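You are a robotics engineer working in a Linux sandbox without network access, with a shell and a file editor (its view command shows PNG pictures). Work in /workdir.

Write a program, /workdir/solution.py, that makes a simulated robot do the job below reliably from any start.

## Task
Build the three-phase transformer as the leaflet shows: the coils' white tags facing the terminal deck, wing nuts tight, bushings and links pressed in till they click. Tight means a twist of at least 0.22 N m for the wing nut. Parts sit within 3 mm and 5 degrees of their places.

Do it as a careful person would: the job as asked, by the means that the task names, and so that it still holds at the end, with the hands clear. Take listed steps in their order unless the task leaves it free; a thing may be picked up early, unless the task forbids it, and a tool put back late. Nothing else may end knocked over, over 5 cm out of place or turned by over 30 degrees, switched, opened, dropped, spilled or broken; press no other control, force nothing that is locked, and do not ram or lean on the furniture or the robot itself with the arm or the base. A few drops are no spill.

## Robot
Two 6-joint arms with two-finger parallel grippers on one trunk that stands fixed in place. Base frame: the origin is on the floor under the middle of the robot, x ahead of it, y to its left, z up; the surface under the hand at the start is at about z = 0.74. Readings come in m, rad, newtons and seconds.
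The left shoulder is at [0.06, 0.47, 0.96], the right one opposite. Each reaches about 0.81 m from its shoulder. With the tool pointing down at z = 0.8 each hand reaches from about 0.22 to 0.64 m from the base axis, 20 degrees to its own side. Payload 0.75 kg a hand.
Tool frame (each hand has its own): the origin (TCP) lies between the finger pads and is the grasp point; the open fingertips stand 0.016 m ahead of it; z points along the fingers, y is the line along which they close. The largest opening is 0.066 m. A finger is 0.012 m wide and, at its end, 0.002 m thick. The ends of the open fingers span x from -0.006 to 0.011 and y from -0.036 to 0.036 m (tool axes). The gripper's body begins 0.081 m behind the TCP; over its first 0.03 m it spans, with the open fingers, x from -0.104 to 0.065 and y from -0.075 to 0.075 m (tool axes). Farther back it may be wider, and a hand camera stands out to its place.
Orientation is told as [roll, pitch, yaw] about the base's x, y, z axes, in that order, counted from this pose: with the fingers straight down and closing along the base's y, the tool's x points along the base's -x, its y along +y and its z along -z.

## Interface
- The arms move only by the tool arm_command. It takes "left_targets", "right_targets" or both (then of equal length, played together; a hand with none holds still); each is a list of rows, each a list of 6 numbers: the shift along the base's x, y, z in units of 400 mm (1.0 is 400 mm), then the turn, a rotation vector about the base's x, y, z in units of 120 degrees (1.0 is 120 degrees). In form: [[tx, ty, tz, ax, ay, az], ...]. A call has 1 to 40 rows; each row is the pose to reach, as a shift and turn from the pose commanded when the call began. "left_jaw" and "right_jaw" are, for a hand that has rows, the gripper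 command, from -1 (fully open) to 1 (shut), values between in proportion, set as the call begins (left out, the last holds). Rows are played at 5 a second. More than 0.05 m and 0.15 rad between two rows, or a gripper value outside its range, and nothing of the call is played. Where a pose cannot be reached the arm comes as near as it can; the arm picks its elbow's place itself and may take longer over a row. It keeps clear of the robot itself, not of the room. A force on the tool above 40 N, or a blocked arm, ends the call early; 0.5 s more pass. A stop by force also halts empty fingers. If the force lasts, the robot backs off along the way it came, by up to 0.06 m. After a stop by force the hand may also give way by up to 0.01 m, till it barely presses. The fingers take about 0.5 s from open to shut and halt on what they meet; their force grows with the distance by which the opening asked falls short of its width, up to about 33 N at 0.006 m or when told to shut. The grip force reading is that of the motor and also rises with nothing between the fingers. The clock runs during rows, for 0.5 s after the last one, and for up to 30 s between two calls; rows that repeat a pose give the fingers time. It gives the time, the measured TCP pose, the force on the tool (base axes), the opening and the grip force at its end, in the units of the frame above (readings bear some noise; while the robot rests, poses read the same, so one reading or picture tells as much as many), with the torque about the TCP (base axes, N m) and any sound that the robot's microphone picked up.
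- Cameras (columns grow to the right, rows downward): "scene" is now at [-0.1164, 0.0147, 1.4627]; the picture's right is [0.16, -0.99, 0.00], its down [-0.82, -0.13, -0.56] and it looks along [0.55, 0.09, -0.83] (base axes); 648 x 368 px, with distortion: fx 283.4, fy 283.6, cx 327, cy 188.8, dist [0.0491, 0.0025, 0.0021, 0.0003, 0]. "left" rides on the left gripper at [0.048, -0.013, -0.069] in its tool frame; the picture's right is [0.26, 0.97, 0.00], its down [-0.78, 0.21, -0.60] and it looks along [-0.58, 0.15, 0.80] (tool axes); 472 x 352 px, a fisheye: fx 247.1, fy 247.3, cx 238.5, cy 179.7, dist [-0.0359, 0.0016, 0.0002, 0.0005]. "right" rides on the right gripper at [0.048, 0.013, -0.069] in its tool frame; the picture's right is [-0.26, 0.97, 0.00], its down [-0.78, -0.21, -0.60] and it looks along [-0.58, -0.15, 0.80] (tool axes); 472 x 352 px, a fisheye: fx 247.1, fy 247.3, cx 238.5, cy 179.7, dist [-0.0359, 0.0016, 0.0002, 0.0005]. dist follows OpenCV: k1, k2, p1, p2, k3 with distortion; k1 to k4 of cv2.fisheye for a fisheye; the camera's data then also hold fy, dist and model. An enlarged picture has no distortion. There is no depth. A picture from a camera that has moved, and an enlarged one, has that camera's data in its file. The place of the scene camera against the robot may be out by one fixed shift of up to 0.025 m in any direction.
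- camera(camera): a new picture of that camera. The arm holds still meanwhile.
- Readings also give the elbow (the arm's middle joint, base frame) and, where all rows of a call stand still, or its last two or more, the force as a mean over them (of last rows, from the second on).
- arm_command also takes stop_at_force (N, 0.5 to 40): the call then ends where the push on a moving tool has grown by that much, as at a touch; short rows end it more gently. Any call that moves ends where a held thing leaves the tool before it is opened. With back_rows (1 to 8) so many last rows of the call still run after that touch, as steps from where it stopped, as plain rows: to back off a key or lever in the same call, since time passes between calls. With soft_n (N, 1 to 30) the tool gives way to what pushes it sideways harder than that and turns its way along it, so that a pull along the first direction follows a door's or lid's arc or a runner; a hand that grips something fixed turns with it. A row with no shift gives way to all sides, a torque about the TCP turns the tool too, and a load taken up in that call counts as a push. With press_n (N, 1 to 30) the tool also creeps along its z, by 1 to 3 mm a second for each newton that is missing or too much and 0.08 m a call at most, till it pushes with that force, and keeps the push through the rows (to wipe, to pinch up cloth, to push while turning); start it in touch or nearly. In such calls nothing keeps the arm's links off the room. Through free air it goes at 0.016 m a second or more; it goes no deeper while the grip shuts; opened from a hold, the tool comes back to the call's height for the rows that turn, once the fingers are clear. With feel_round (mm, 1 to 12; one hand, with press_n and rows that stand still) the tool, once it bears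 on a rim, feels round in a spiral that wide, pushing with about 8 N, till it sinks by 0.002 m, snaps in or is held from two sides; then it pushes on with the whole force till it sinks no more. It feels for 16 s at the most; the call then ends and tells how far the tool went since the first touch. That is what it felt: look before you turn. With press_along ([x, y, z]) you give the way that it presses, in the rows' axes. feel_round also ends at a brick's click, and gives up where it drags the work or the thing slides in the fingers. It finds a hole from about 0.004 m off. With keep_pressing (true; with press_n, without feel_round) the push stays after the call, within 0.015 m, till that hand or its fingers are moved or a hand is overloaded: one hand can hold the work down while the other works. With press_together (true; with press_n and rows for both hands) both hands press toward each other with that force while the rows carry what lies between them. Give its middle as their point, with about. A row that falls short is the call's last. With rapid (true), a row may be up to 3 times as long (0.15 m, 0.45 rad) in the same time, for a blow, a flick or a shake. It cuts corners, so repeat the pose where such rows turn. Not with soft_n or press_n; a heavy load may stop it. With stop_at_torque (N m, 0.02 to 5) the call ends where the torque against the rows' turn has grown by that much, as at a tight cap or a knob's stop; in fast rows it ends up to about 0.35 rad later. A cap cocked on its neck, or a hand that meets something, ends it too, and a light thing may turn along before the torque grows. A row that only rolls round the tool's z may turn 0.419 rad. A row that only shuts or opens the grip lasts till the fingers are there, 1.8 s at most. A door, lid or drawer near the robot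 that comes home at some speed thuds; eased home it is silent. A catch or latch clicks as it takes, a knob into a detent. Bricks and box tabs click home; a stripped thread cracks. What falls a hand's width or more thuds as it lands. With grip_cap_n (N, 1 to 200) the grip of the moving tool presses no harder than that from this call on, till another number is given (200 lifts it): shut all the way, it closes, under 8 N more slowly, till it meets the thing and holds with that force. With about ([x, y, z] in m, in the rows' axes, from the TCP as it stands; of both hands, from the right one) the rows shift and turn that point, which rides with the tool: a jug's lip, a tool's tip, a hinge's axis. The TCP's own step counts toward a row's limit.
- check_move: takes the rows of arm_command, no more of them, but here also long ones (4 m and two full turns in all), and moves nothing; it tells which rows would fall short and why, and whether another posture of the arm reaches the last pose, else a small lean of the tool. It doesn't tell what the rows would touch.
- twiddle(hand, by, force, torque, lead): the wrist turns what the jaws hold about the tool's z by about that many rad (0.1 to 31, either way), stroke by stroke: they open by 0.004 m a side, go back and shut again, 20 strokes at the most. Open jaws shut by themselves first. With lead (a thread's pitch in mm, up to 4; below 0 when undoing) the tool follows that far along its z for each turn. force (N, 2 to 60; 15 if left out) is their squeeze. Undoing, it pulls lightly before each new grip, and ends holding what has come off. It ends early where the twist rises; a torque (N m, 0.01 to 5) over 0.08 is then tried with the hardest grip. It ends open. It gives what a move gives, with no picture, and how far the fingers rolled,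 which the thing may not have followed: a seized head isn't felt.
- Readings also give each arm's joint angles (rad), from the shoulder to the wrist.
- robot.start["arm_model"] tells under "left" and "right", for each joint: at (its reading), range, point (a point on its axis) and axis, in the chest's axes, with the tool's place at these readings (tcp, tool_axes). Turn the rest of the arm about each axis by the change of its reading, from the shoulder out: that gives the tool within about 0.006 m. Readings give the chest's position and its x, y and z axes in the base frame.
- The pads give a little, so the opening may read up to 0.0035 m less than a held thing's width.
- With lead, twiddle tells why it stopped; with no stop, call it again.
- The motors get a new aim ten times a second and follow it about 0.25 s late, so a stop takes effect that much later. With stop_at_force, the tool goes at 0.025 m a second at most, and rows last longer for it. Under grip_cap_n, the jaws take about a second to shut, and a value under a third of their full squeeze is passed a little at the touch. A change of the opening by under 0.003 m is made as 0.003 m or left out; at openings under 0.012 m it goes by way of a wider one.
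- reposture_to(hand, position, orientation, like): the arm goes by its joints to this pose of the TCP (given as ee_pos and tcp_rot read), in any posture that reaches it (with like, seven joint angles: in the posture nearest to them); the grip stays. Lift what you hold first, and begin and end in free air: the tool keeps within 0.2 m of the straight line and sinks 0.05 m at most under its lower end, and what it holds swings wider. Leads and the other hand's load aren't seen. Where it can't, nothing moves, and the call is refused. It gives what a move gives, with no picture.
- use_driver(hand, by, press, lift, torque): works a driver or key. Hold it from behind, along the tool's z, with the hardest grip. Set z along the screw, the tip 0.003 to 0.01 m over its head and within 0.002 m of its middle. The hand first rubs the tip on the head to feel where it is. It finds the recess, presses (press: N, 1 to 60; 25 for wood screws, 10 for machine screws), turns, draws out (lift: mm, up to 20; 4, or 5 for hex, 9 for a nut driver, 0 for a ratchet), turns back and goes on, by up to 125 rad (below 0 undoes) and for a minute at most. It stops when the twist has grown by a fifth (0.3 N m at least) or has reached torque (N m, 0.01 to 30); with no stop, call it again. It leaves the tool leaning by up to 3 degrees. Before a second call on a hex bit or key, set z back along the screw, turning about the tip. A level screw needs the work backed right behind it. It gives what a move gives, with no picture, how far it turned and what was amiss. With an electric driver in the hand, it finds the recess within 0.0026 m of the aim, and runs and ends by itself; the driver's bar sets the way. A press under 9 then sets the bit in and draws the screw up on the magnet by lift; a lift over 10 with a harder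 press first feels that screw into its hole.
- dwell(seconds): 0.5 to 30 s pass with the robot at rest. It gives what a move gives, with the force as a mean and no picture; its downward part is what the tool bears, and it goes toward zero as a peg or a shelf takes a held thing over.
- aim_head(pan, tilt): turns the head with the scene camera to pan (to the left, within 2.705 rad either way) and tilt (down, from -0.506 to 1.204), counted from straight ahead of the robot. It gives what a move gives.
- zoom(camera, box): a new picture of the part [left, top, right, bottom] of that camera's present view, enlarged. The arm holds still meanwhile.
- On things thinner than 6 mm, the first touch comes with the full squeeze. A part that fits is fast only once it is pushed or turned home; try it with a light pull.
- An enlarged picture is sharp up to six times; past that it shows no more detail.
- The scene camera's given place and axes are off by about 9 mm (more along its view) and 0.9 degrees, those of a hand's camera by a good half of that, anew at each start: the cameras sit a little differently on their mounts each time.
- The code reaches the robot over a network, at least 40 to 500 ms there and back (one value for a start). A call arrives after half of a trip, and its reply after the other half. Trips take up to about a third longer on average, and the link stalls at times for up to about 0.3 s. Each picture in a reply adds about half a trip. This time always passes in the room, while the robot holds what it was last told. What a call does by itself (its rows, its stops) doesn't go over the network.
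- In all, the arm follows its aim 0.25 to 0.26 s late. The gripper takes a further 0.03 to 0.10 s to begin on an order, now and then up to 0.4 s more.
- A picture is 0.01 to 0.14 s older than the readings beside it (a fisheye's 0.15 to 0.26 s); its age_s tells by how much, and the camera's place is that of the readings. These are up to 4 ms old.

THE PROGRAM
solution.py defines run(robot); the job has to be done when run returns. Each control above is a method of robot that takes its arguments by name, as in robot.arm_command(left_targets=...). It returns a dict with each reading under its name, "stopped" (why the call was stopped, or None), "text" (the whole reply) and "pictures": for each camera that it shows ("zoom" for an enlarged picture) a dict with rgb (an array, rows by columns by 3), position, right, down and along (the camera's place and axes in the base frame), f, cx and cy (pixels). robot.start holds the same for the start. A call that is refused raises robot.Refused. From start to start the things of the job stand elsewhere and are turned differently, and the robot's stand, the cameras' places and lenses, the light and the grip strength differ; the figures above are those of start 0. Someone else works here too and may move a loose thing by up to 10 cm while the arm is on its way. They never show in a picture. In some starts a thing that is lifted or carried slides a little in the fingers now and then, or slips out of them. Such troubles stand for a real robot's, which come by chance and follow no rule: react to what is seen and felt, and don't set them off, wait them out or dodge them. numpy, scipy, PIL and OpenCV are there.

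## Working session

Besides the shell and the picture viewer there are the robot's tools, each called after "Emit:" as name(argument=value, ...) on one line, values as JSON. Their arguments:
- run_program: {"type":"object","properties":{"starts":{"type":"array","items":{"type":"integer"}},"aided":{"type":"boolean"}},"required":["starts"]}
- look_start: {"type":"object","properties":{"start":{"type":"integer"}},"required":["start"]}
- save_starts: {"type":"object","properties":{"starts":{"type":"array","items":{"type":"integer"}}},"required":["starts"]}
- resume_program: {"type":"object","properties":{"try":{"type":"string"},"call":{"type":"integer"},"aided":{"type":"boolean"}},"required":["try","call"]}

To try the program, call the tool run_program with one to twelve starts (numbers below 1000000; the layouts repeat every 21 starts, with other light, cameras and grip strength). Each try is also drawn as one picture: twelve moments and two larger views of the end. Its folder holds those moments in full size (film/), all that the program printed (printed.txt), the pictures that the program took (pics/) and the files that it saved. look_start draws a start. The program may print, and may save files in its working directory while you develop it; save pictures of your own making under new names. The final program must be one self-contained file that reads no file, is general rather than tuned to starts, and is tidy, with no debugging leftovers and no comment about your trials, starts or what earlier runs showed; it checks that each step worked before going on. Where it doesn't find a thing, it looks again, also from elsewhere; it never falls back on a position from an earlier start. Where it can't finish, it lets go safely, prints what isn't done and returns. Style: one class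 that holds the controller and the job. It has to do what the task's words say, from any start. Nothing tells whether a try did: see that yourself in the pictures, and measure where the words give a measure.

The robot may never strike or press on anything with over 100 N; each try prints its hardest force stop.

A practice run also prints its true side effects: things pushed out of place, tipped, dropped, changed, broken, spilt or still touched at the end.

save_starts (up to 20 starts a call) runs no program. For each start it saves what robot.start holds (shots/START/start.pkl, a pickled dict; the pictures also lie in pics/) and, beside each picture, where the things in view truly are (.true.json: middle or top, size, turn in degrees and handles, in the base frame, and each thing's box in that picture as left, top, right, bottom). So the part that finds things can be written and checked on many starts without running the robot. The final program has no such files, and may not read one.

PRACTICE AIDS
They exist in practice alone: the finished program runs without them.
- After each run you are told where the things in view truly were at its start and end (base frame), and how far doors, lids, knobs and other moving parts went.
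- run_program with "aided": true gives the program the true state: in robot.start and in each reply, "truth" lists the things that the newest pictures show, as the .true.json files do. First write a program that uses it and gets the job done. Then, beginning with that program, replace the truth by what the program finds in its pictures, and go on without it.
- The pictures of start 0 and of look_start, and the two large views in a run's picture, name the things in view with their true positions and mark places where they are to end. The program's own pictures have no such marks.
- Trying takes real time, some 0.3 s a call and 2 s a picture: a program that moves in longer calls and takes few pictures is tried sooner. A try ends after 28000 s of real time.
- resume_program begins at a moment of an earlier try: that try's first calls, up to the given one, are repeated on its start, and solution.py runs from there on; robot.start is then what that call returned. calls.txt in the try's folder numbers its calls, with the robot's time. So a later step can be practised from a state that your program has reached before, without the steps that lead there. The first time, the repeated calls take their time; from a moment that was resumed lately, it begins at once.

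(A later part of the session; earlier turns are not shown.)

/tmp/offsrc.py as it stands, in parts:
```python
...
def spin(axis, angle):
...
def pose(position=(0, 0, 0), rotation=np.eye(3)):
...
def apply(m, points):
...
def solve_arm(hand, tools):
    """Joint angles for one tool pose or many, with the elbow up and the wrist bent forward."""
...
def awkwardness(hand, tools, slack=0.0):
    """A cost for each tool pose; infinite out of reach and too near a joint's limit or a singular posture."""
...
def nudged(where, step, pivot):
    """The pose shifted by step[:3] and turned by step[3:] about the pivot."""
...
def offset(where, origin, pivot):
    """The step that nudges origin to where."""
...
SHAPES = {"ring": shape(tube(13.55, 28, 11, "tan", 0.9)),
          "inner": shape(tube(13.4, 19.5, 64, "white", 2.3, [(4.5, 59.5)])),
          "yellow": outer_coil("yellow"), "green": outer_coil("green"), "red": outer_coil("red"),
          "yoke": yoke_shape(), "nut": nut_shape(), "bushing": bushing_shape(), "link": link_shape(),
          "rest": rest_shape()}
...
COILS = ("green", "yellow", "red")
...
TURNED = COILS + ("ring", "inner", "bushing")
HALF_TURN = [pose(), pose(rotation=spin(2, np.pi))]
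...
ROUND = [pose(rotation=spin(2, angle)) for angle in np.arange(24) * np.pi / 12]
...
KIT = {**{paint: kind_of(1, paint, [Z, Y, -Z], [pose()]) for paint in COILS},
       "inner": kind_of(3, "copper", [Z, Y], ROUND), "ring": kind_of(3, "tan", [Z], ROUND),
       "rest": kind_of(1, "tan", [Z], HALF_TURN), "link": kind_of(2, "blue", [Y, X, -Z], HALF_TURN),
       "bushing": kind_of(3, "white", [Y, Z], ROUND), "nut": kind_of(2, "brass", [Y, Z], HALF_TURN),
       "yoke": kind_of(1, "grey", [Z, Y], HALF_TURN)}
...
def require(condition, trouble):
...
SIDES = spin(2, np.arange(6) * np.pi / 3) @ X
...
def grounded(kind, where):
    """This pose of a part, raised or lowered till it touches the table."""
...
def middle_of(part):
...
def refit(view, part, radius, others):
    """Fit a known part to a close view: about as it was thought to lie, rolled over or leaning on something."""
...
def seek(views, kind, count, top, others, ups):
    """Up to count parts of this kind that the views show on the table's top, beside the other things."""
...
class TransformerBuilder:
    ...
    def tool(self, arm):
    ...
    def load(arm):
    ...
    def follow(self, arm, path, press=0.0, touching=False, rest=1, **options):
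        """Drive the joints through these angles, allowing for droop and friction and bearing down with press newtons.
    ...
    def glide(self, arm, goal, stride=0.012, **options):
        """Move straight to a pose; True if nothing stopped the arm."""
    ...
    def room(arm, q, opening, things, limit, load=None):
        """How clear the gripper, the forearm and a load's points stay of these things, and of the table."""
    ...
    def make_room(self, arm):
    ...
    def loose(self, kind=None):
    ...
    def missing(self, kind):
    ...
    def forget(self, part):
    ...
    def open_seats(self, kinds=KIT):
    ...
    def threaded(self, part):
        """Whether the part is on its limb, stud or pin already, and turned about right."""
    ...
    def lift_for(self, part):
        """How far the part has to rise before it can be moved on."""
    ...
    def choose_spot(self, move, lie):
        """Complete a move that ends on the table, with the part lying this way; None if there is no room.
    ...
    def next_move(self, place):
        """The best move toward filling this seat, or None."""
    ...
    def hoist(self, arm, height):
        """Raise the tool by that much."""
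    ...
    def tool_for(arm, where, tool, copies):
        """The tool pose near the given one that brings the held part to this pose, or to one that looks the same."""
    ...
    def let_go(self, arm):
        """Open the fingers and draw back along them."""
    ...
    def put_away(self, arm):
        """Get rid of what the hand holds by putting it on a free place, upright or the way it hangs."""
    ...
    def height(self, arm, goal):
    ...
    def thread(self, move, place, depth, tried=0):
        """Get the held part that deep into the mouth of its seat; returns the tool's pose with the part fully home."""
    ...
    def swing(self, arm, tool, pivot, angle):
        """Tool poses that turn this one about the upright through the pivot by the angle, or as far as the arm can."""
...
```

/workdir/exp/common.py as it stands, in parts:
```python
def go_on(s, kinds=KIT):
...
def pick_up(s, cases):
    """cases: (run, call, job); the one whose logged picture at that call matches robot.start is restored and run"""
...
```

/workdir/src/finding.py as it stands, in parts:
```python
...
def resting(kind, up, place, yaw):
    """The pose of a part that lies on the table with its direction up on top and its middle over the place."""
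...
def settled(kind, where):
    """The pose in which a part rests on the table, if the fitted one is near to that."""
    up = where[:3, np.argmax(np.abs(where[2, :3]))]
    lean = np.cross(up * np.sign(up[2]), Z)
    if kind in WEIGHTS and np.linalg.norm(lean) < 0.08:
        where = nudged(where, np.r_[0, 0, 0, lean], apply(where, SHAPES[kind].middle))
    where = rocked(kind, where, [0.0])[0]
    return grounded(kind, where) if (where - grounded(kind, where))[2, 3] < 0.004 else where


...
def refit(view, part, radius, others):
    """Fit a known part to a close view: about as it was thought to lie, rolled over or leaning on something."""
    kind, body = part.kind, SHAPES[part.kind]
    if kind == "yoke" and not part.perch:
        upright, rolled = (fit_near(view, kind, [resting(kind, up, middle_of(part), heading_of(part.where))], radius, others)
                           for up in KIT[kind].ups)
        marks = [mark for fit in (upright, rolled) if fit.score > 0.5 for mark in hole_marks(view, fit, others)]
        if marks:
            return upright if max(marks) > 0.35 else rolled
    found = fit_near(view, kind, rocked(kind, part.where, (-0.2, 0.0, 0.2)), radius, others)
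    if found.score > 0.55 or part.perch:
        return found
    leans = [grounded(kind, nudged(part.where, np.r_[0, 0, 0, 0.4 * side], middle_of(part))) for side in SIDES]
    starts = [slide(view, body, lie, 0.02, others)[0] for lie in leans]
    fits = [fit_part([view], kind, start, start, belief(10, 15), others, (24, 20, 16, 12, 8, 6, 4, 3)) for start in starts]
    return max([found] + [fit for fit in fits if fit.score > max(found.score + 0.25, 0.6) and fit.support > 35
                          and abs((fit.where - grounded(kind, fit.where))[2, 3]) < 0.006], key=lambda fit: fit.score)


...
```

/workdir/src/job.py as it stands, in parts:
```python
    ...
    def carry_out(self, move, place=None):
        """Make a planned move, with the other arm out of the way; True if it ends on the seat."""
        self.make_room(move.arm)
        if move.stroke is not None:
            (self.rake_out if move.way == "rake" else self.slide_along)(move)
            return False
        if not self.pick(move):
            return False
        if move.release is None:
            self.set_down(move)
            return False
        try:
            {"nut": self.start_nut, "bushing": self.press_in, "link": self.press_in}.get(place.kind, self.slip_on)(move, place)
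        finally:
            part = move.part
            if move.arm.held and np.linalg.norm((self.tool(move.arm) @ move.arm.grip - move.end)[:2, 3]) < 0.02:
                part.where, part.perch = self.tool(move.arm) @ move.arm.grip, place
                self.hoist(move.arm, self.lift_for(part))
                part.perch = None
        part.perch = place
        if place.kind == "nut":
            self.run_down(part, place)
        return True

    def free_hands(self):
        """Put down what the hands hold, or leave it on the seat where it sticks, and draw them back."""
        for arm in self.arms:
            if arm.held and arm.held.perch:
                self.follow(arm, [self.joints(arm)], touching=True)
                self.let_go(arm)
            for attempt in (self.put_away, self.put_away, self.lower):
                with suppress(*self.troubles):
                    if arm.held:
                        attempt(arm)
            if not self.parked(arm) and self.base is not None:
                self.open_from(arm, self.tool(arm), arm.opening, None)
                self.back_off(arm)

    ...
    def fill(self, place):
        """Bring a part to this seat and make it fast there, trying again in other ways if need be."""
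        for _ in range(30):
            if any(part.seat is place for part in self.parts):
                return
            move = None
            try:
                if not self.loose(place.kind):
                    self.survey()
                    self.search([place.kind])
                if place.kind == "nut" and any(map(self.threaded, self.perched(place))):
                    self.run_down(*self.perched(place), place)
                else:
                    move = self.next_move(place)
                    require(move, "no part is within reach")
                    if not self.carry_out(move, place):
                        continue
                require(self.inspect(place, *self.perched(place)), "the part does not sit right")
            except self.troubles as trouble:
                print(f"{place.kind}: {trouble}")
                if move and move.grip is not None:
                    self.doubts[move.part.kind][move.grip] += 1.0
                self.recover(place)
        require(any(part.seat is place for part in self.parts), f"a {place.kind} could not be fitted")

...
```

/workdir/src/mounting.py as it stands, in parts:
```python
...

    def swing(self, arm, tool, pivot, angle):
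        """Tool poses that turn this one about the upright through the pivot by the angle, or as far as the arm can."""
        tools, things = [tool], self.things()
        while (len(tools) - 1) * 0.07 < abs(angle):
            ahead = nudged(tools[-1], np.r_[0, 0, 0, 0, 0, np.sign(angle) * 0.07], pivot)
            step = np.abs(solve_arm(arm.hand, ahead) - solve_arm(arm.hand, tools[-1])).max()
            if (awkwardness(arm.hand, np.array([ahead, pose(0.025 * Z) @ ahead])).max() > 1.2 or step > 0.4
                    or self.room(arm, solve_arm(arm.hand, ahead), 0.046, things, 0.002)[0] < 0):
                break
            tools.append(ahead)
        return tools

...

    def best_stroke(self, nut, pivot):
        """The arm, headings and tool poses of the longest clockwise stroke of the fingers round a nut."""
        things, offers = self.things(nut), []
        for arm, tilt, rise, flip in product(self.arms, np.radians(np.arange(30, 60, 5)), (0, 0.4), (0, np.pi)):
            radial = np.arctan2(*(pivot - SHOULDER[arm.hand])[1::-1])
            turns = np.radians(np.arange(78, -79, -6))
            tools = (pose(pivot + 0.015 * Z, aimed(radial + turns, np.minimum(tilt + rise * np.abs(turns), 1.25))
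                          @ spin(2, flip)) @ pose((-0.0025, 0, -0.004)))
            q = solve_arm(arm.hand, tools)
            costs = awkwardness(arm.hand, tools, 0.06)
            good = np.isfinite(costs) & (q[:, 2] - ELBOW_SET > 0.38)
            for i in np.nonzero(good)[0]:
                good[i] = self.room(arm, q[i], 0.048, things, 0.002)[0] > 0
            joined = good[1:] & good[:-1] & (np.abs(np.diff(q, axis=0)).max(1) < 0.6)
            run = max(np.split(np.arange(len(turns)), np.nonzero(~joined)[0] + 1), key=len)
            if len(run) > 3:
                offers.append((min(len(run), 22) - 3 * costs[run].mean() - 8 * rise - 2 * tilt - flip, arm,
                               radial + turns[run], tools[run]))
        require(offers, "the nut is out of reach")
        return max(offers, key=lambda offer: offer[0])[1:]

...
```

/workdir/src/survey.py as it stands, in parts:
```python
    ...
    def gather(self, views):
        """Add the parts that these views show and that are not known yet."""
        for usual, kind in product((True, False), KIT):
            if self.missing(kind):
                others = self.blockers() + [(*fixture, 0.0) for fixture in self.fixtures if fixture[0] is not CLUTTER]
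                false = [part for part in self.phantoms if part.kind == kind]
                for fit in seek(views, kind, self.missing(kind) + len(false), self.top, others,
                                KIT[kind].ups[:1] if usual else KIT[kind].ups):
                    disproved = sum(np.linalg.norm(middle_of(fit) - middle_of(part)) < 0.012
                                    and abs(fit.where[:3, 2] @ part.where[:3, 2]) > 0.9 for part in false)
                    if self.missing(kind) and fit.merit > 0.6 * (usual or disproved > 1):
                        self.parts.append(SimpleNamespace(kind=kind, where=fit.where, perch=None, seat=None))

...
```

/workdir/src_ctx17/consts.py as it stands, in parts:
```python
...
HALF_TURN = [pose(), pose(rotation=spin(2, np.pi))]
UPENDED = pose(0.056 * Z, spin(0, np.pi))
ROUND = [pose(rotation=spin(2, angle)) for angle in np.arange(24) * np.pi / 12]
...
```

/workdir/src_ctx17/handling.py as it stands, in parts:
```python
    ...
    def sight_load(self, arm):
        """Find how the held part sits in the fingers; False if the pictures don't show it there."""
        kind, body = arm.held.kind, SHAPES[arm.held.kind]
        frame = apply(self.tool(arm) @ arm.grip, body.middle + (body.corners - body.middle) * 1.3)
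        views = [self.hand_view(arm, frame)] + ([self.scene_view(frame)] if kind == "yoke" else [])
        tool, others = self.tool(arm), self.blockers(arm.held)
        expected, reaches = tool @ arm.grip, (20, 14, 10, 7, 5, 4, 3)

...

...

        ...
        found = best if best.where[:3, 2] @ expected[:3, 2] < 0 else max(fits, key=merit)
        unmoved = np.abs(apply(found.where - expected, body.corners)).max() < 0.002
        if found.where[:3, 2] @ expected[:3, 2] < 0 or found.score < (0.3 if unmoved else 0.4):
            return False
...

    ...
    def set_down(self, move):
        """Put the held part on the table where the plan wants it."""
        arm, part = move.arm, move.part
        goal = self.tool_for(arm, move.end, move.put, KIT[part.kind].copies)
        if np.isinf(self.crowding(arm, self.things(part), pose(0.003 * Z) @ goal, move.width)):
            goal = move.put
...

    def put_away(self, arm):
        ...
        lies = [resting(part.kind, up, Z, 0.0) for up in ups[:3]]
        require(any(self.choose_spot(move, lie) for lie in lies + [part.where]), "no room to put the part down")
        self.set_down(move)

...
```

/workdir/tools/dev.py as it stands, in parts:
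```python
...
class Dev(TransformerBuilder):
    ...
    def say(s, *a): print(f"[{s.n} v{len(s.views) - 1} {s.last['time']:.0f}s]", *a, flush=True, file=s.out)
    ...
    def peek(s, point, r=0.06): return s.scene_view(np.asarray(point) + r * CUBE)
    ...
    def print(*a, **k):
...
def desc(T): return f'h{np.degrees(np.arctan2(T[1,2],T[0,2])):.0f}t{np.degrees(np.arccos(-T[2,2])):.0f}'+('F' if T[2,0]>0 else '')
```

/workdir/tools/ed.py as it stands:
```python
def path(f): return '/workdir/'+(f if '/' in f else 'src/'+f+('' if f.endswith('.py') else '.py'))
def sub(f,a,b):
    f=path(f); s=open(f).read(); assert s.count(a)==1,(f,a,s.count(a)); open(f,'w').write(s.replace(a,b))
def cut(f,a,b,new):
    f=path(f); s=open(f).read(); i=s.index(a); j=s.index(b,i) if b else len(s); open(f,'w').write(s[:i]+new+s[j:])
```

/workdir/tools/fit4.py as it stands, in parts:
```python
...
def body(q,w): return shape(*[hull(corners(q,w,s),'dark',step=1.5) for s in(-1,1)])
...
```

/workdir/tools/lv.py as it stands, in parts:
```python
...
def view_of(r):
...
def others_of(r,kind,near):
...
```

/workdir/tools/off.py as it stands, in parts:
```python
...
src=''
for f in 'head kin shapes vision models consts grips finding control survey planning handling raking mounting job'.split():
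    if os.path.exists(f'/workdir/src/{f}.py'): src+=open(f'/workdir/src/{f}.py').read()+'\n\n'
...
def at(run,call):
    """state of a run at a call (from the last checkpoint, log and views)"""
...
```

View /workdir/v/t1.png

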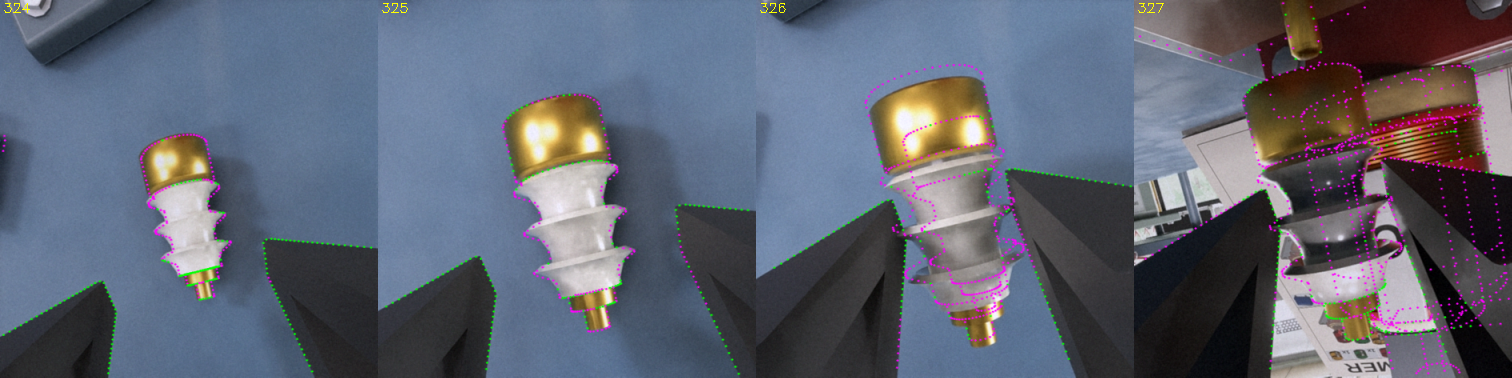

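View /workdir/v/t0.png

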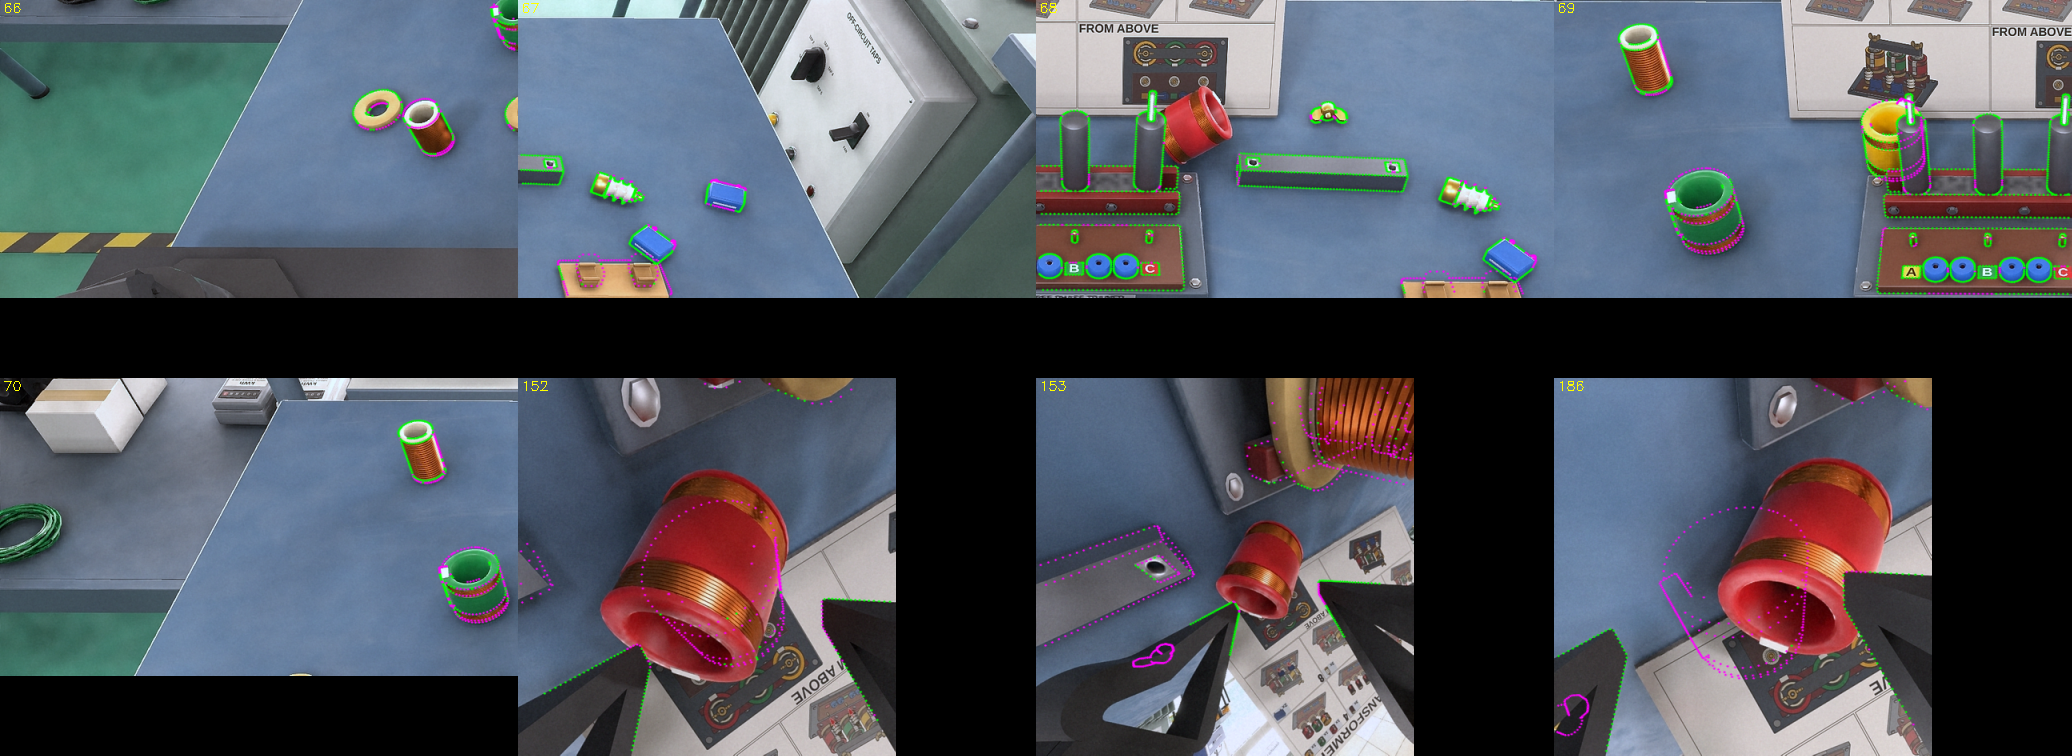

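```bash
cd /workdir/tools && cat > s27.py <<'E'
from lv import *
V=pickle.load(open('/workdir/runs/044_start137/views.pkl','rb')); r=V[327]
exp=r['tools'][1]@r['held'][1][1]
for f in r['fits']: m=offset(f[1],exp,apply(exp,SHAPES['bushing'].middle)); print(round(f[2],2),round(f[3]),(m[:3]*1000).round(1),np.degrees(m[3:]).round(1))
s=at('044_start137',1526); arm=s.arms[1]; print(arm.held and arm.held.kind, s.tool(arm)[:3,3],desc(s.tool(arm)))
part=arm.held; part.where=s.tool(arm)@arm.grip
move = SimpleNamespace(part=part, arm=arm, take=s.tool(arm), width=arm.opening, aside=0.0)
ups = [spin(2, yaw) @ up for up in KIT[part.kind].ups for yaw in np.arange(24) * np.pi / 12 if yaw == 0 or part.kind in TURNED or np.isclose(yaw, np.pi)]
ups.sort(key=lambda up: -up @ part.where[2, :3]); print(ups[:3])
for lie in [resting(part.kind, up, Z, 0.0) for up in ups[:3]]+[part.where]:
    m=s.choose_spot(move,lie); print(m and (m.end[:3,3],desc(m.put)))
E
python3 s27.py; sed -n 1,20p ../src/finding.py; sed -n 42,174p ../src/finding.py; sed -n 214,240p ../src/finding.py
```

```text
0.4 82 [ 3.1 -1.4  1.1] [-0.9 -1.3  0. ]
0.4 82 [ 3.1 -1.4  1.1] [-0.9 -1.3  0. ]
0.39 81 [ 2.6 -1.3  0.9] [-0.5  0.1  0. ]
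0.39 81 [ 2.6 -1.3  0.9] [-0.5  0.1  0. ]
0.27 65 [ 2.4 -1.   3.9] [-10.8 -25.9   0.2]
0.39 78 [ 4.3 -1.7  1.5] [-1.  -3.9  0. ]
0.25 58 [-0.2  0.5  3.1] [ 6.2 14.5 -0.2]
0.21 41 [-0.5  2.4  0.9] [ 9.7 28.6 -0.3]
bushing [ 0.497 -0.041  0.818] h-15t66
[array([0., 0., 1.]), array([0., 0., 1.]), array([0., 0., 1.])]
None
None
None
None
# ---------------------------------------------------------------- finding things on the table

CELL = 0.002
NEAR_EDGE = 0.04  # The strip of the table that the robot's platform hides from the head.
SIDES = spin(2, np.arange(6) * np.pi / 3) @ X
MAP_X, MAP_Y = np.arange(0.16, 0.9, CELL), np.arange(-0.76, 0.76, CELL)


def resting(kind, up, place, yaw):
    """The pose of a part that lies on the table with its direction up on top and its middle over the place."""
    body = SHAPES[kind]
    tipped = spin(0, np.arccos(up[2])) if abs(up[2]) > 0.99 else turn(unit(np.cross(up, Z)) * np.arccos(up[2]))
    rotation = spin(2, yaw) @ tipped
    return pose((*(place[:2] - (rotation @ body.middle)[:2]), TABLE - (body.corners @ up).min()), rotation)


def heading_of(where):
    return np.arctan2(where[1, 0], where[0, 0])



def cells_of(points):
    """The cells of the table's map under these points."""
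    cells = ((points[..., :2] - (MAP_X[0], MAP_Y[0])) / CELL).round()
    return np.clip(cells, 0, (len(MAP_X) - 1, len(MAP_Y) - 1)).astype(np.int32)


def middle_of(part):
    return apply(part.where, SHAPES[part.kind].middle)


def covered(view, others):
    """A mask of what these things cover in the view."""
    mask = np.zeros(view.rgb.shape[:2], np.float32)
    for body, where, _ in others:
        for solid in body.solids:
            pixels, depth = project(view, apply(where, solid))
            if depth.min() > 0.01:
                cv2.fillConvexPoly(mask, cv2.convexHull(pixels.round().astype(np.int32)), 1.0)
    return cv2.dilate(mask, np.ones((5, 5)))


def table_map(views, height, others):
    """The views' colours, seen from above at that height over the table, and which view shows each cell (or -1)."""
    cells = np.stack(np.meshgrid(MAP_X, MAP_Y, [TABLE + height], indexing="ij"), -1)[:, :, 0]
    colours, source, best = np.zeros(cells.shape, np.float32), np.full(cells.shape[:2], -1), np.zeros(cells.shape[:2])
    for i, view in enumerate(views):
        pixels, depth = project(view, cells)
        inside = np.minimum(pixels, view.size - 1 - pixels).min(-1) * depth / view.f * (depth > 0.03)
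        better = (inside > best) & (sample(covered(view, others), pixels) == 0)
        colours[better], source[better] = sample(smoothed(view, 0.7), pixels)[better], i
        best[better] = inside[better]
    return colours, source


def bare_table(colours, source):
    return likeness(tint(colours), PAINTS.index("table")) * (source >= 0)


def table_top(views):
    """A mask of the map's cells that belong to the table."""
    bare = cv2.blur(bare_table(*table_map(views, 0.0, ())), (5, 5)) > 0.4
    shares = bare[:, np.abs(MAP_Y) < 0.45].mean(1), bare[(MAP_X > 0.25) & (MAP_X < 0.45)].mean(0)
    wide = [np.convolve(share > least, np.ones(9), "same") > 4 for share, least in zip(shares, (0.15, 0.6))]
    return np.outer(*[(np.cumsum(cells) > 0) & (np.cumsum(cells[::-1])[::-1] > 0) for cells in wide]).astype(np.uint8)


def blots(views, kind, top, others):
    """Places on the table's top where the views show much of the kind's paint, each with the view that shows it."""
    body, paint = SHAPES[kind], KIT[kind].paint
    colours, source = table_map(views, np.ptp(body.corners @ KIT[kind].ups[0]) * 0.6, others)
    alike, bare, light = resemblance(colours, paint) * (source >= 0) * top, bare_table(colours, source), colours.max(-1)
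    shade = light / (cv2.blur(bare * light, (61, 61)) / (cv2.blur(bare, (61, 61)) + 1e-4) + 1e-4)
    alike *= {"white": np.clip((shade - 0.8) * 3, 0, 1), "grey": np.clip((1.1 - shade) * 5, 0.4, 1)}.get(PAINTS[paint], 1)
    spread = np.sort(np.ptp(body.corners, axis=0))[1] / CELL
    near, wide = (cv2.GaussianBlur(alike, (0, 0), share * spread) for share in (0.35, 1.2))
    strength = near - 0.7 * wide
    rows, columns = np.nonzero((strength >= cv2.dilate(strength, np.ones((15, 15)))) & (strength > 0.04))
    source = cv2.dilate(source.astype(np.int16), np.ones((21, 21))) * (source < 0) + source * (source >= 0)
    return [(np.array([MAP_X[rows[i]], MAP_Y[columns[i]]]), views[source[rows[i], columns[i]]])
            for i in np.argsort(-strength[rows, columns])]


def in_sight(view, points, normals, least, others):
    """The pixels of these points on a surface, and which of them face the view by that much and are not hidden."""
    eye, (pixels, depth) = view.where[:3, 3], project(view, points)
    seen = ((pixels > 1) & (pixels < view.size - 2)).all(1) & (depth > 0.015) & ((unit(eye - points) * normals).sum(1) > least)
    for blocker in others:
        seen &= ~hidden(eye, points, *blocker)
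    return pixels, seen


def hole_marks(view, yoke, others):
    """The contrast on the upper face of a lying yoke, for each place in sight where it may have a hole."""
    face, marks = pose(middle_of(yoke) + 0.011 * Z, spin(2, heading_of(yoke.where))), []
    for end in (-PITCH, PITCH):
        patch = np.array(list(product(end + np.arange(-5, 6), np.arange(-5, 6), [0]))) * MM
        pixels, seen = in_sight(view, apply(face, patch), Z, 0.3, [(body, where, 0.003) for body, where, _ in others])
        if seen.mean() > 0.8:
            light = sample(smoothed(view, 0.7), pixels[None, seen]).mean(-1)
            marks.append(np.ptp(light) / (light.max() + 0.05))
    return marks


def tag_turn(view, body, where, others):
    """The turn about a coil's axis that brings its tag onto the view's white, how clearly, and the rim's share in sight."""
    turns = pose(rotation=spin(2, np.arange(180) * np.pi / 90))
    profile = np.array([(r, 0, 56.3) for r in (24, 25.5, 27)] + [(29.4, 0, z) for z in (53, 50, 47, 40, 18, 14, 8, 4)]) * MM
    points, normals = (np.einsum("aij,pj->api", (where @ turns)[:, :3, :3], rows).reshape(-1, 3)
                       for rows in (profile, np.array([Z] * 3 + [X] * 8)))
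    pixels, seen = in_sight(view, points + where[:3, 3], normals, np.where(normals @ where[:3, 2] > 0.5, 0.25, 0.45),
                            [(body, where, -0.0012), *others])
    colours = sample(smoothed(view, 0.7), pixels.reshape(180, -1, 2))
    white = likeness(tint(colours), PAINTS.index("white")) * np.clip((colours.min(-1) - 0.15) * 6, 0, 1)
    seen = seen.reshape(180, -1) * 1.0

    def around(values, half):
        return sum(np.roll(values, shift, 0) for shift in range(-half, half + 1))

    on, count = around(white * seen, 7), around(seen, 7)
    beside, rest = around(white * seen, 16) - on, around(seen, 16) - count
    stripe = (on - count * beside / np.maximum(rest, 1)) * (rest > 3)
    gain = stripe @ np.where(profile[:, 2] > 0.01, 1, -1) / np.sqrt(15 * count.sum(1) + 200)
    return turns[np.argmax(gain)], gain.max(), seen[:, :3].mean()


def fit_part(views, kind, start, expected, prior, others, reaches):
    """Fit a part to the views; a turned part is not let spin, except that a coil follows its tag, also upside down."""
    body, axis, tag = SHAPES[kind], np.r_[0, 0, 0, expected[:3, 2]], 0.0
    fit = refine(views, body, start, expected, prior + np.outer(axis, axis) * 1e5 * (kind in TURNED), others, reaches)
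    if kind in COILS:
        spun, tag, rim = tag_turn(views[0], body, fit.where, others)
        other_spun, other_tag, _ = tag_turn(views[0], body, fit.where @ UPENDED, others)
        upended = other_tag > tag + 0.3 or rim > 0.95 and tag < 0.05
        spun, tag = (UPENDED @ other_spun, other_tag) if upended else (spun, tag)
        if upended or tag > 0.3:
            other = refine(views, body, fit.where @ spun, expected @ spun, prior + np.outer(axis, axis) * 1e3, others,
                           reaches[-4:])
            fit = other if other.score > fit.score - 0.04 else fit
    fit.kind, fit.tag = kind, tag
    return fit


def fit_near(view, kind, lies, radius, others):
    """The best fit to a close view of a part that is shifted by up to radius from one of these poses."""
    body, shifts = SHAPES[kind], [*pose(0.4 * radius * SIDES), pose()]
    level = [(refine([view], body, start, lie, belief((8, 8, 0.3), (0.1, 0.1, 15)), others, (24, 16, 12, 8, 6)), lie)
             for lie in lies for start in [slide(view, body, lie, radius, others)[0]] + [shift @ lie for shift in shifts]]
    reaches = (6, 4, 3, 3) if kind == "yoke" else (12, 8, 6, 4, 3)
    return max((fit_part([view], kind, fit.where, lie, belief((8, 8, 2), (2, 2, 15)), others, reaches)
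                for fit, lie in sorted(level, key=lambda entry: -entry[0].score)[:3]), key=lambda fit: fit.score)


def overlap(kind, where, things):
    """How deep a part at this pose would lie within these things."""
    points = apply(where, SHAPES[kind].corners * 0.9 + SHAPES[kind].middle * 0.1)
    return -clearance(points, np.zeros(len(points)), things, 0.001)


def seek(views, kind, count, top, others, ups):
    """Up to count parts of this kind that the views show on the table's top, beside the other things."""
    fits, found, radius = [], [], max(0.012, 0.5 * SHAPES[kind].reach)
    inland = cv2.erode(top, np.ones((11, 11)), borderType=cv2.BORDER_CONSTANT, borderValue=0)
    for rank, (place, view) in enumerate(blots(views, kind, top, others)[:count + 12]):
        if rank > count + 2 and sum(fit.merit > 0.65 for fit in found) == count:
            break
        fits.append(match(view, kind, place, ups, others, radius))
        for closer in (radius, 0.012) if radius > 0.02 else ():
            if fits[-1].merit > 0.25:
                fits.append(match(view, kind, middle_of(fits[-1]), ups, others, closer))
        found = []
        for fit in sorted(fits, key=lambda fit: -fit.merit):
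            taken = list(others) + [(SHAPES[kind], part.where) for part in found]
            apart = all(np.linalg.norm(middle_of(fit) - middle_of(part)) > 0.015 for part in found)
            on_table = inland[tuple(cells_of(middle_of(fit) + NEAR_EDGE * X))]
            if fit.merit > 0.42 and len(found) < count and apart and on_table and overlap(kind, fit.where, taken) < 0.004:
                found.append(fit)
    return found
```

```bash
cd /workdir/runs && for d in 039_start* 044_start*; do echo -n "$d: "; grep -a "TROUBLE" $d/say.txt | sed -E 's/^\[([0-9]+) v[0-9]+ [0-9]+s\] TROUBLE /\1 /; s/the part //; s/ of the fingers| in the fingers| it was thought to be//' | awk '{k=$0; sub(/^[0-9]+ /,"",k); if(!(k in c)){o[++n]=k; f[k]=$1}; c[k]++} END{for(i=1;i<=n;i++) printf "%s@%s%s; ", o[i], f[o[i]], (c[o[i]]>1?"x"c[o[i]]:"")}' | cut -c1-420; echo; done | grep -v '^$'
```

```text
039_start105: look round ring@200; ring: is not where@201; inner: slipped out@309; look round nut@575; nut: slipped out@594; The transformer is built.@1317; 
039_start106: ring: the grip is not sound@153; link: does not go in@1182; The transformer is built.@1289; 
039_start107: look round yellow@267; The transformer is built.@1178; 
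039_start108: The transformer is built.@1250; 
039_start109: look round ring@61; red: slipped out@344; yoke: no part is within reach@470x7; Stopped: dev: enough tries@529; Not done: yoke, nut, nut, bushing, bushing, bushing, link, link@529; 
039_start110: ring: slipped out@117; green: slipped out@251; yoke: slipped out@391; bushing: does not sit right@1026; The transformer is built.@1180; 
039_start111: ring: no part is within reach@237x7; Stopped: dev: enough tries@804; Not done: ring, inner, inner, inner, green, yellow, red, yoke, nut, nut, bushing, bushing, bushing, link, link@807; 
039_start112: look round green@289; bushing: does not go in@1109x2; lower@1109; The transformer is built.@1403; 
039_start113: link: slipped out@134x2; look round yoke@484x2; yoke: the grip is not sound@516x2; nut: slipped out@628x2; The transformer is built.@1336; 
039_start114: red: does not sit right@290; The transformer is built.@1152; 
039_start115: look round green@280; link: does not click@1181; The transformer is built.@1287; 
039_start116: look round yoke@639x3; yoke: the hand did not rise@696; yoke: is not where@721x4; yoke: no part is within reach@876x2; Stopped: dev: enough tries@932; Not done: yoke, nut, nut, bushing, bushing, bushing, link, link@935; 
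044_start117: yoke: does not sit right@368; nut: the nut is not on its stud@698; nut: no part is within reach@785x5; look round nut@1072; nut: is not where@1073; Stopped: dev: enough tries@1205; Not done: nut, bushing, bushing, bushing, link, link@1208; 
044_start118: look round bushing@62; red: is not where@169x7; look round red@461x8; red: no part is within reach@764; Stopped: dev: enough tries@817; Not done: red, yoke, nut, nut, bushing, bushing, bushing, link, link@820; 
044_start119: The transformer is built.@1218; 
044_start120: look round red@304; yoke: the grip is not sound@485; look round bushing@1107; The transformer is built.@1317; 
044_start121: look round ring@104; The transformer is built.@1120; 
044_start122: nut: slipped out@400; The transformer is built.@1103; 
044_start123: look round ring@198; look round green@394; yellow: does not sit right@480; link: does not go in@1382; The transformer is built.@1437; 
044_start124: look round red@148; yoke: does not sit right@589; look round bushing@1353; The transformer is built.@1575; 
044_start125: look round yellow@313; nut: the hand did not rise@784; nut: no part is within reach@801x6; Stopped: dev: enough tries@852; Not done: nut, bushing, bushing, bushing, link, link@852; 
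044_start130: red: slipped out@284; yoke: no part is within reach@344x7; Stopped: dev: enough tries@403; Not done: yoke, nut, nut, bushing, bushing, bushing, link, link@403; 
044_start132: look round green@298; green: is not where@299; green: slipped out@337x2; The transformer is built.@1417; 
044_start137: nut: does not sit right@153; nut: the grip is not sound@820; bushing: does not go in@1467; bushing: does not sit right@1526; lower@1526; bushing: no part is within reach@1616x4; look round bushing@1785x2; bushing: is not where@1786x2; Stopped: dev: enough tries@2020; Not done: bushing, link, link@2023; 
```

```bash
cd /workdir && cp -r src src_ctx18 && cd tools && cat > e_.py <<'E'
from ed import *
sub('finding','np.linalg.norm(lean) < 0.08','np.linalg.norm(lean) < 0.15')
sub('finding','''    leans = [grounded(kind, nudged(part.where, np.r_[0, 0, 0, 0.4 * side], middle_of(part))) for side in SIDES]
''','''    tips = [*0.4 * SIDES, *(0.8 * spin(2, np.arange(12) * np.pi / 6) @ X if kind in COILS else ())]
    leans = [grounded(kind, nudged(part.where, np.r_[0, 0, 0, tip], middle_of(part))) for tip in tips]
''')
sub('job','''                    move = self.next_move(place)
                    require(move, "no part is within reach")
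''','''                    move = self.next_move(place)
                    for part in () if move else self.loose(place.kind):
                        self.forget(part)
                    require(move, "no part is within reach")
''')
sub('handling','''        unmoved = np.abs(apply(found.where - expected, body.corners)).max() < 0.002
''','''        unmoved = np.abs(apply(found.where - expected, body.corners)).max() < 0.005
''')
cut('handling','        ups = [spin(2, yaw) @ up','        require(any(self.choose_spot','''        turns = np.array(ROUND if part.kind in TURNED else HALF_TURN)[:, :3, :3]
        ups = [min(turns @ up, key=lambda way: way @ arm.grip[2, :3]) for up in KIT[part.kind].ups]
        lies = [resting(part.kind, up, Z, 0.0) for up in sorted(ups, key=lambda up: -up @ part.where[2, :3])]
''')
E
python3 e_.py && cat > s28.py <<'E'
from lv import *
V=pickle.load(open('/workdir/runs/044_start118/views.pkl','rb')); tiles=[]
for i in (152,186,199,212):
    r=V[i]; me,others=others_of(r,'red',r['fits'][0][1]); v=view_of(r); t=time.time()
    f=refit(v,SimpleNamespace(kind='red',where=me['where'],perch=None),0.015,others)
    print(i,round(f.score,2),round(f.support),middle_of(f),f.where[:3,2],me['where'][:3,2],round(time.time()-t,1))
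s=at('044_start137',1526); arm=s.arms[1]; s.set_down=lambda m:print(m.end[:3,3],desc(m.put)); s.put_away(arm)
E
python3 s28.py
```

```text
152 0.32 55 [ 0.659 -0.086  0.77 ] [ 0.989 -0.145 -0.015] [ 0.97   0.243 -0.   ] 1.6
186 0.15 31 [ 0.653 -0.1    0.771] [ 0.971  0.239 -0.012] [-0.999 -0.048  0.   ] 1.9
199 0.75 140 [ 0.642 -0.093  0.777] [ 0.055 -0.805  0.591] [ 0.121 -0.993  0.   ] 1.8
212 0.21 41 [ 0.656 -0.087  0.771] [-0.989 -0.151  0.   ] [-0.987 -0.161 -0.   ] 1.7
[ 0.314 -0.013  0.753] h165t24F
```

```bash
cd /workdir/tools && cat > e_.py <<'E'
from ed import *
sub('finding','''    tips = [*0.4 * SIDES, *(0.8 * spin(2, np.arange(12) * np.pi / 6) @ X if kind in COILS else ())]
    leans = [grounded(kind, nudged(part.where, np.r_[0, 0, 0, tip], middle_of(part))) for tip in tips]
''','''    leans = [grounded(kind, nudged(part.where, np.r_[0, 0, 0, 0.4 * side], middle_of(part))) for side in SIDES]
''')
sub('survey','''                for fit in seek(views, kind, self.missing(kind) + len(false), self.top, others,
                                KIT[kind].ups[:1] if usual else KIT[kind].ups):
''','''                ups = KIT[kind].ups[:1] if usual else KIT[kind].ups + [ON_RIM] * (kind in COILS)
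                for fit in seek(views, kind, self.missing(kind) + len(false), self.top, others, ups):
''')
sub('consts','''UPENDED = ''','''ON_RIM = spin(0, -0.85) @ Z
UPENDED = ''')
E
python3 e_.py && cat > s28.py <<'E'
from lv import *
V=pickle.load(open('/workdir/runs/044_start118/views.pkl','rb')); s=at('044_start118',458)
for i in (68,153,187,200,213):
    r=V[i]; me,others=others_of(r,'red',pose((0.65,-0.09,0.77))); v=view_of(r); t=time.time()
    for f in seek([v],'red',1,s.top,others,KIT['red'].ups+[ON_RIM]):
        print(i,round(f.merit,2),round(f.score,2),round(f.support),middle_of(f),f.where[:3,2],round(time.time()-t,1))
        s.parts=[p for p in s.parts if p.kind!='red']+[SimpleNamespace(kind='red',where=f.where,perch=None,seat=None)]
m=s.next_move(s.open_seats()[0]); print(m and (m.cost,m.arm.hand,desc(m.take),m.stroke,getattr(m,'way',''),m.grip,m.width))
E
python3 s28.py
```

```text
68 0.74 0.79 150 [ 0.644 -0.095  0.778] [ 0.056 -0.799  0.599] 3.5
187 0.75 0.8 146 [ 0.642 -0.094  0.778] [ 0.059 -0.789  0.612] 8.1
200 0.77 0.79 156 [ 0.642 -0.094  0.778] [ 0.056 -0.801  0.595] 4.7
213 0.79 0.83 143 [ 0.642 -0.095  0.778] [ 0.056 -0.792  0.608] 10.2
(np.float64(1.6743229146317482), 'right', 'h88t25', array([-0.126,  0.034,  0.   ]), 'tow', None, np.float64(0.024))
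```

```bash
cd /workdir && cat exp/e11.py exp/e13.py exp/common.py exp/full.py build.sh; sed -n 150,200p tools/dev.py
```

```text
def experiment(s):
    pick_up(s, [('027_start0', 401, lambda: go_on(s, ['red'])), ('027_start6', 517, lambda: go_on(s, ['yoke'])),
                ('027_start6', 800, lambda: go_on(s, ['yoke'])), ('027_start6', 302, lambda: go_on(s, ['green']))])
def experiment(s):
    import json; P = json.load(open('/workdir/exp/param.json'))
    def job():
        plain = s.sight_seat
        def skewed(arm, place):
            b = plain(arm, place); return nudged(b, np.r_[0, 0, 0, 0, 0, P['yaw']], apply(b, (0, P['end'] * 0.068, 0)))
        s.sight_seat = skewed
        wig = s.wiggle
        def wiggle(arm, goal):
            s.say('  WIGGLE'); s.ref = goal; s.sight_seat = plain
            if P.get('skip'):
                s.wiggle = wig; raise RuntimeError('dev: no wiggle')
            return wig(arm, goal)
        s.wiggle = wiggle
        go_on(s, ['yoke'])
    pick_up(s, [('039_start116', 663, job)])
def go_on(s, kinds=KIT):
    for place in s.open_seats(kinds): s.fill(place)
    for arm in s.arms: s.park(arm)


def pick_up(s, cases):
    """cases: (run, call, job); the one whose logged picture at that call matches robot.start is restored and run"""
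    pic = s.robot.start['pictures']['zoom']; best = []
    for run, call, job in cases:
        if run.split('_')[1] != os.getcwd().split('_')[1]: continue
        v = [v for v in pickle.load(open(f'/workdir/runs/{run}/views.pkl', 'rb')) if v['n'] == call][0]
        best.append((np.abs(np.array(v['centre']) - (pic['cx'], pic['cy'])).sum(), run, call, job))
    _, run, call, job = min(best, key=lambda b: b[0]); s.restore(f'{run}/ckpt_{call}.pkl'); s.say('RESUMED', run, call); job()
def experiment(s):
    s.build()
#!/bin/bash
# build.sh [experiment file]  -> solution.py (dev build if an experiment is given)
cd /workdir
P=""; for f in head kin shapes vision models consts grips finding control survey planning handling raking mounting job; do [ -f src/$f.py ] && P="$P src/$f.py"; done
python - $1 $P <<'F'
import sys
a=sys.argv[1:]; exp=a.pop(0) if not a[0].startswith('src/') else None
out=''
for f in a:
    t=open(f).read().strip('\n')
    out+=('' if not out else '\n\n' if t.startswith('    ') or f.endswith(('kin.py','consts.py')) else '\n\n\n')+t
out+='\n'+(open('tools/dev.py').read()+'\n\n'+open('exp/common.py').read()+'\n\n'+open(exp).read() if exp else '\n\ndef run(robot):\n    TransformerBuilder(robot).build()\n')
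compile(out,'solution.py','exec'); open('solution.py','w').write(out)
F

    def restore(s, path):
        vars(s).update(pickle.load(open('/workdir/runs/' + path, 'rb'))); s.reserved = []; s.shunned = []; s.t0 = time.time()
        if 'left_ee_pos' in s.robot.start: s.take_readings(s.robot.start)

    def finish(s):
        pickle.dump(s.log, open('log.pkl', 'wb')); pickle.dump(s.views, open('views.pkl', 'wb')); s.say('real', round(time.time() - s.t0))


def run(robot):
    global print
    import builtins
    job = Dev(robot); plain = builtins.print

    def print(*a, **k):
        if 'file' not in k: job.say('TROUBLE', *a)
        plain(*a, **k)
    try:
        experiment(job)
    except Exception:
        import traceback; job.say('CRASH', traceback.format_exc()[-700:]); raise
    finally:
        job.finish()


def desc(T): return f'h{np.degrees(np.arctan2(T[1,2],T[0,2])):.0f}t{np.degrees(np.arccos(-T[2,2])):.0f}'+('F' if T[2,0]>0 else '')
```

```bash
cd /workdir/tools && cat > e_.py <<'E'
from ed import *
cut('mounting','    def swing(self','    def best_stroke','''    def swing(self, arm, tool, pivot, angle, strained=1.2):
        """Tool poses that turn this one about the upright through the pivot by the angle, or as far as the arm can."""
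        tools, things = [tool], self.things()
        while (len(tools) - 1) * 0.07 < abs(angle):
            ahead = nudged(tools[-1], np.r_[0, 0, 0, 0, 0, np.sign(angle) * 0.07], pivot)
            step = np.abs(solve_arm(arm.hand, ahead) - solve_arm(arm.hand, tools[-1])).max()
            if (awkwardness(arm.hand, np.array([ahead, pose(0.025 * Z) @ ahead])).max() > strained or step > 0.4
                    or self.room(arm, solve_arm(arm.hand, ahead), 0.046, things, 0.002)[0] < 0):
                break
            tools.append(ahead)
        return tools

    def start_nut(self, move, place):
        """Set a wing nut on its stud and turn it till a light pull no longer lifts it off."""
        arm, home = move.arm, self.base @ place.where
        upright = self.tool_for(arm, pose(0.005 * Z) @ home, move.put, place.copies)
        move.put = self.swing(arm, upright, home[:3, 3], 0.7, 0.7)[-1]
        for tried in range(5):
            goal = self.thread(move, place, 0.002, tried)
            tools = self.swing(arm, pose((self.height(arm, goal) - 0.002) * Z) @ goal, home[:3, 3], -1.6)
            self.follow(arm, list(solve_arm(arm.hand, np.array(tools))), touching=True)
            turned = self.tool(arm)
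            self.glide(arm, pose(0.014 * Z) @ turned, 0.004, touching=True)
            if self.height(arm, turned) < 0.005:
                return self.let_go(arm)
        raise RuntimeError("the thread does not catch")

''')
sub('job','''            part = move.part
            if move.arm.held and np.linalg.norm((self.tool(move.arm) @ move.arm.grip - move.end)[:2, 3]) < 0.02:
                part.where, part.perch = self.tool(move.arm) @ move.arm.grip, place
                self.hoist(move.arm, self.lift_for(part))
                part.perch = None
''','''            error = self.tool(arm) @ arm.grip - self.base @ place.where
            if arm.held and np.linalg.norm(error[:2, 3]) < 0.02 and error[2, 3] < place.rise + 0.003:
                part.where, part.perch = self.tool(arm) @ arm.grip, place
                self.hoist(arm, self.lift_for(part))
                part.perch = None
''')
sub('job','''        self.make_room(move.arm)
        if move.stroke''','''        arm, part = move.arm, move.part
        self.make_room(arm)
        if move.stroke''')
sub('job','''            if arm.held and arm.held.perch:
''','''            if arm.held:
                arm.held.where = self.tool(arm) @ arm.grip
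            if arm.held and self.threaded(arm.held):
''')
E
python3 e_.py; cd ..; cat > exp/e14.py <<'E'
def experiment(s):
    def start_nut(move, place):
        arm, home = move.arm, s.base @ place.where
        upright = s.tool_for(arm, pose(0.005 * Z) @ home, move.put, place.copies)
        move.put = s.swing(arm, upright, home[:3, 3], 0.7, 0.7)[-1]
        for tried, angle in enumerate((0.01, 0.35, 0.7, 1.1, 1.6, 1.6, 1.6)):
            goal = s.thread(move, place, 0.002, 0)
            h = s.height(arm, goal)
            tools = s.swing(arm, pose((s.height(arm, goal) - 0.002) * Z) @ goal, home[:3, 3], -angle)
            s.follow(arm, list(solve_arm(arm.hand, np.array(tools))), touching=True)
            turned = s.tool(arm); s.peek(home[:3, 3], 0.03)
            s.glide(arm, pose(0.014 * Z) @ turned, 0.004, touching=True); s.peek(home[:3, 3], 0.03)
            s.say('PULL', angle, (len(tools) - 1) * 0.07, 'h', round(h * 1000, 1), round((turned - goal)[2, 3] * 1000, 1), 'rise', round(s.height(arm, turned) * 1000, 1), arm.force)
            if s.height(arm, turned) < 0.005: break
        s.let_go(arm)
    s.start_nut = start_nut
    pick_up(s, [('044_start117', 651, lambda: go_on(s, ['nut']))])
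E
./build.sh exp/e14.py
```

```text
(no output)
```

Emit:
resume_program(try="044_start117", call=651)

```text
start 117: the program ran to its end; ended at 1725 s after 326 calls; force stops 0; side effects: none; picture: runs/045_start117/film.png
truly, at the start (base frame, m): end ring middle [0.321, 0.141, 0.745], turned -18.0 degrees; inner coil middle [0.469, 0.218, 0.772], turned 12.0 degrees; yellow outer coil middle [0.554, 0.287, 0.768], turned -21.0 degrees; end ring middle [0.567, 0.168, 0.745], turned -120.0 degrees; inner coil middle [0.363, 0.045, 0.772], turned -56.0 degrees; green outer coil middle [0.493, 0.466, 0.768], turned -20.0 degrees; end ring middle [0.687, 0.305, 0.745], turned 55.0 degrees; inner coil middle [0.316, 0.24, 0.772], turned 33.0 degrees; red outer coil middle [0.618, 0.495, 0.768], turned 159.0 degrees; top yoke middle [0.618, -0.325, 0.75], turned -30.0 degrees; plug-in bushing middle [0.337, -0.326, 0.753], turned 32.0 degrees; plug-in bushing middle [0.618, -0.18, 0.753], turned -175.0 degrees; plug-in bushing middle [0.364, -0.477, 0.753], turned -62.0 degrees; wing nut middle [0.466, -0.353, 0.748], turned -119.0 degrees; star link middle [0.429, -0.205, 0.751], turned -171.0 degrees; wing nut middle [0.368, -0.151, 0.748], turned 73.0 degrees
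truly, at the end (base frame, m): end ring middle [0.57, 0.02, 0.779], turned 163.0 degrees; inner coil middle [0.569, 0.088, 0.817], turned 131.0 degrees; yellow outer coil middle [0.569, 0.087, 0.813], turned -89.0 degrees; end ring middle [0.57, -0.048, 0.779], turned 179.0 degrees; inner coil middle [0.57, -0.048, 0.817], turned -36.0 degrees; green outer coil middle [0.569, 0.02, 0.813], turned -90.0 degrees; end ring middle [0.57, 0.088, 0.779], turned 26.0 degrees; inner coil middle [0.569, 0.02, 0.817], turned -117.0 degrees; red outer coil middle [0.57, -0.048, 0.813], turned -91.0 degrees; top yoke middle [0.571, 0.019, 0.862], turned 90.0 degrees; plug-in bushing middle [0.337, -0.326, 0.753], turned 32.0 degrees; plug-in bushing middle [0.618, -0.18, 0.753], turned -175.0 degrees; plug-in bushing middle [0.364, -0.477, 0.753], turned -62.0 degrees; wing nut middle [0.57, -0.048, 0.884], turned 175.0 degrees; star link middle [0.429, -0.205, 0.751], turned -171.0 degrees; wing nut middle [0.57, 0.088, 0.884], turned 133.0 degrees
```

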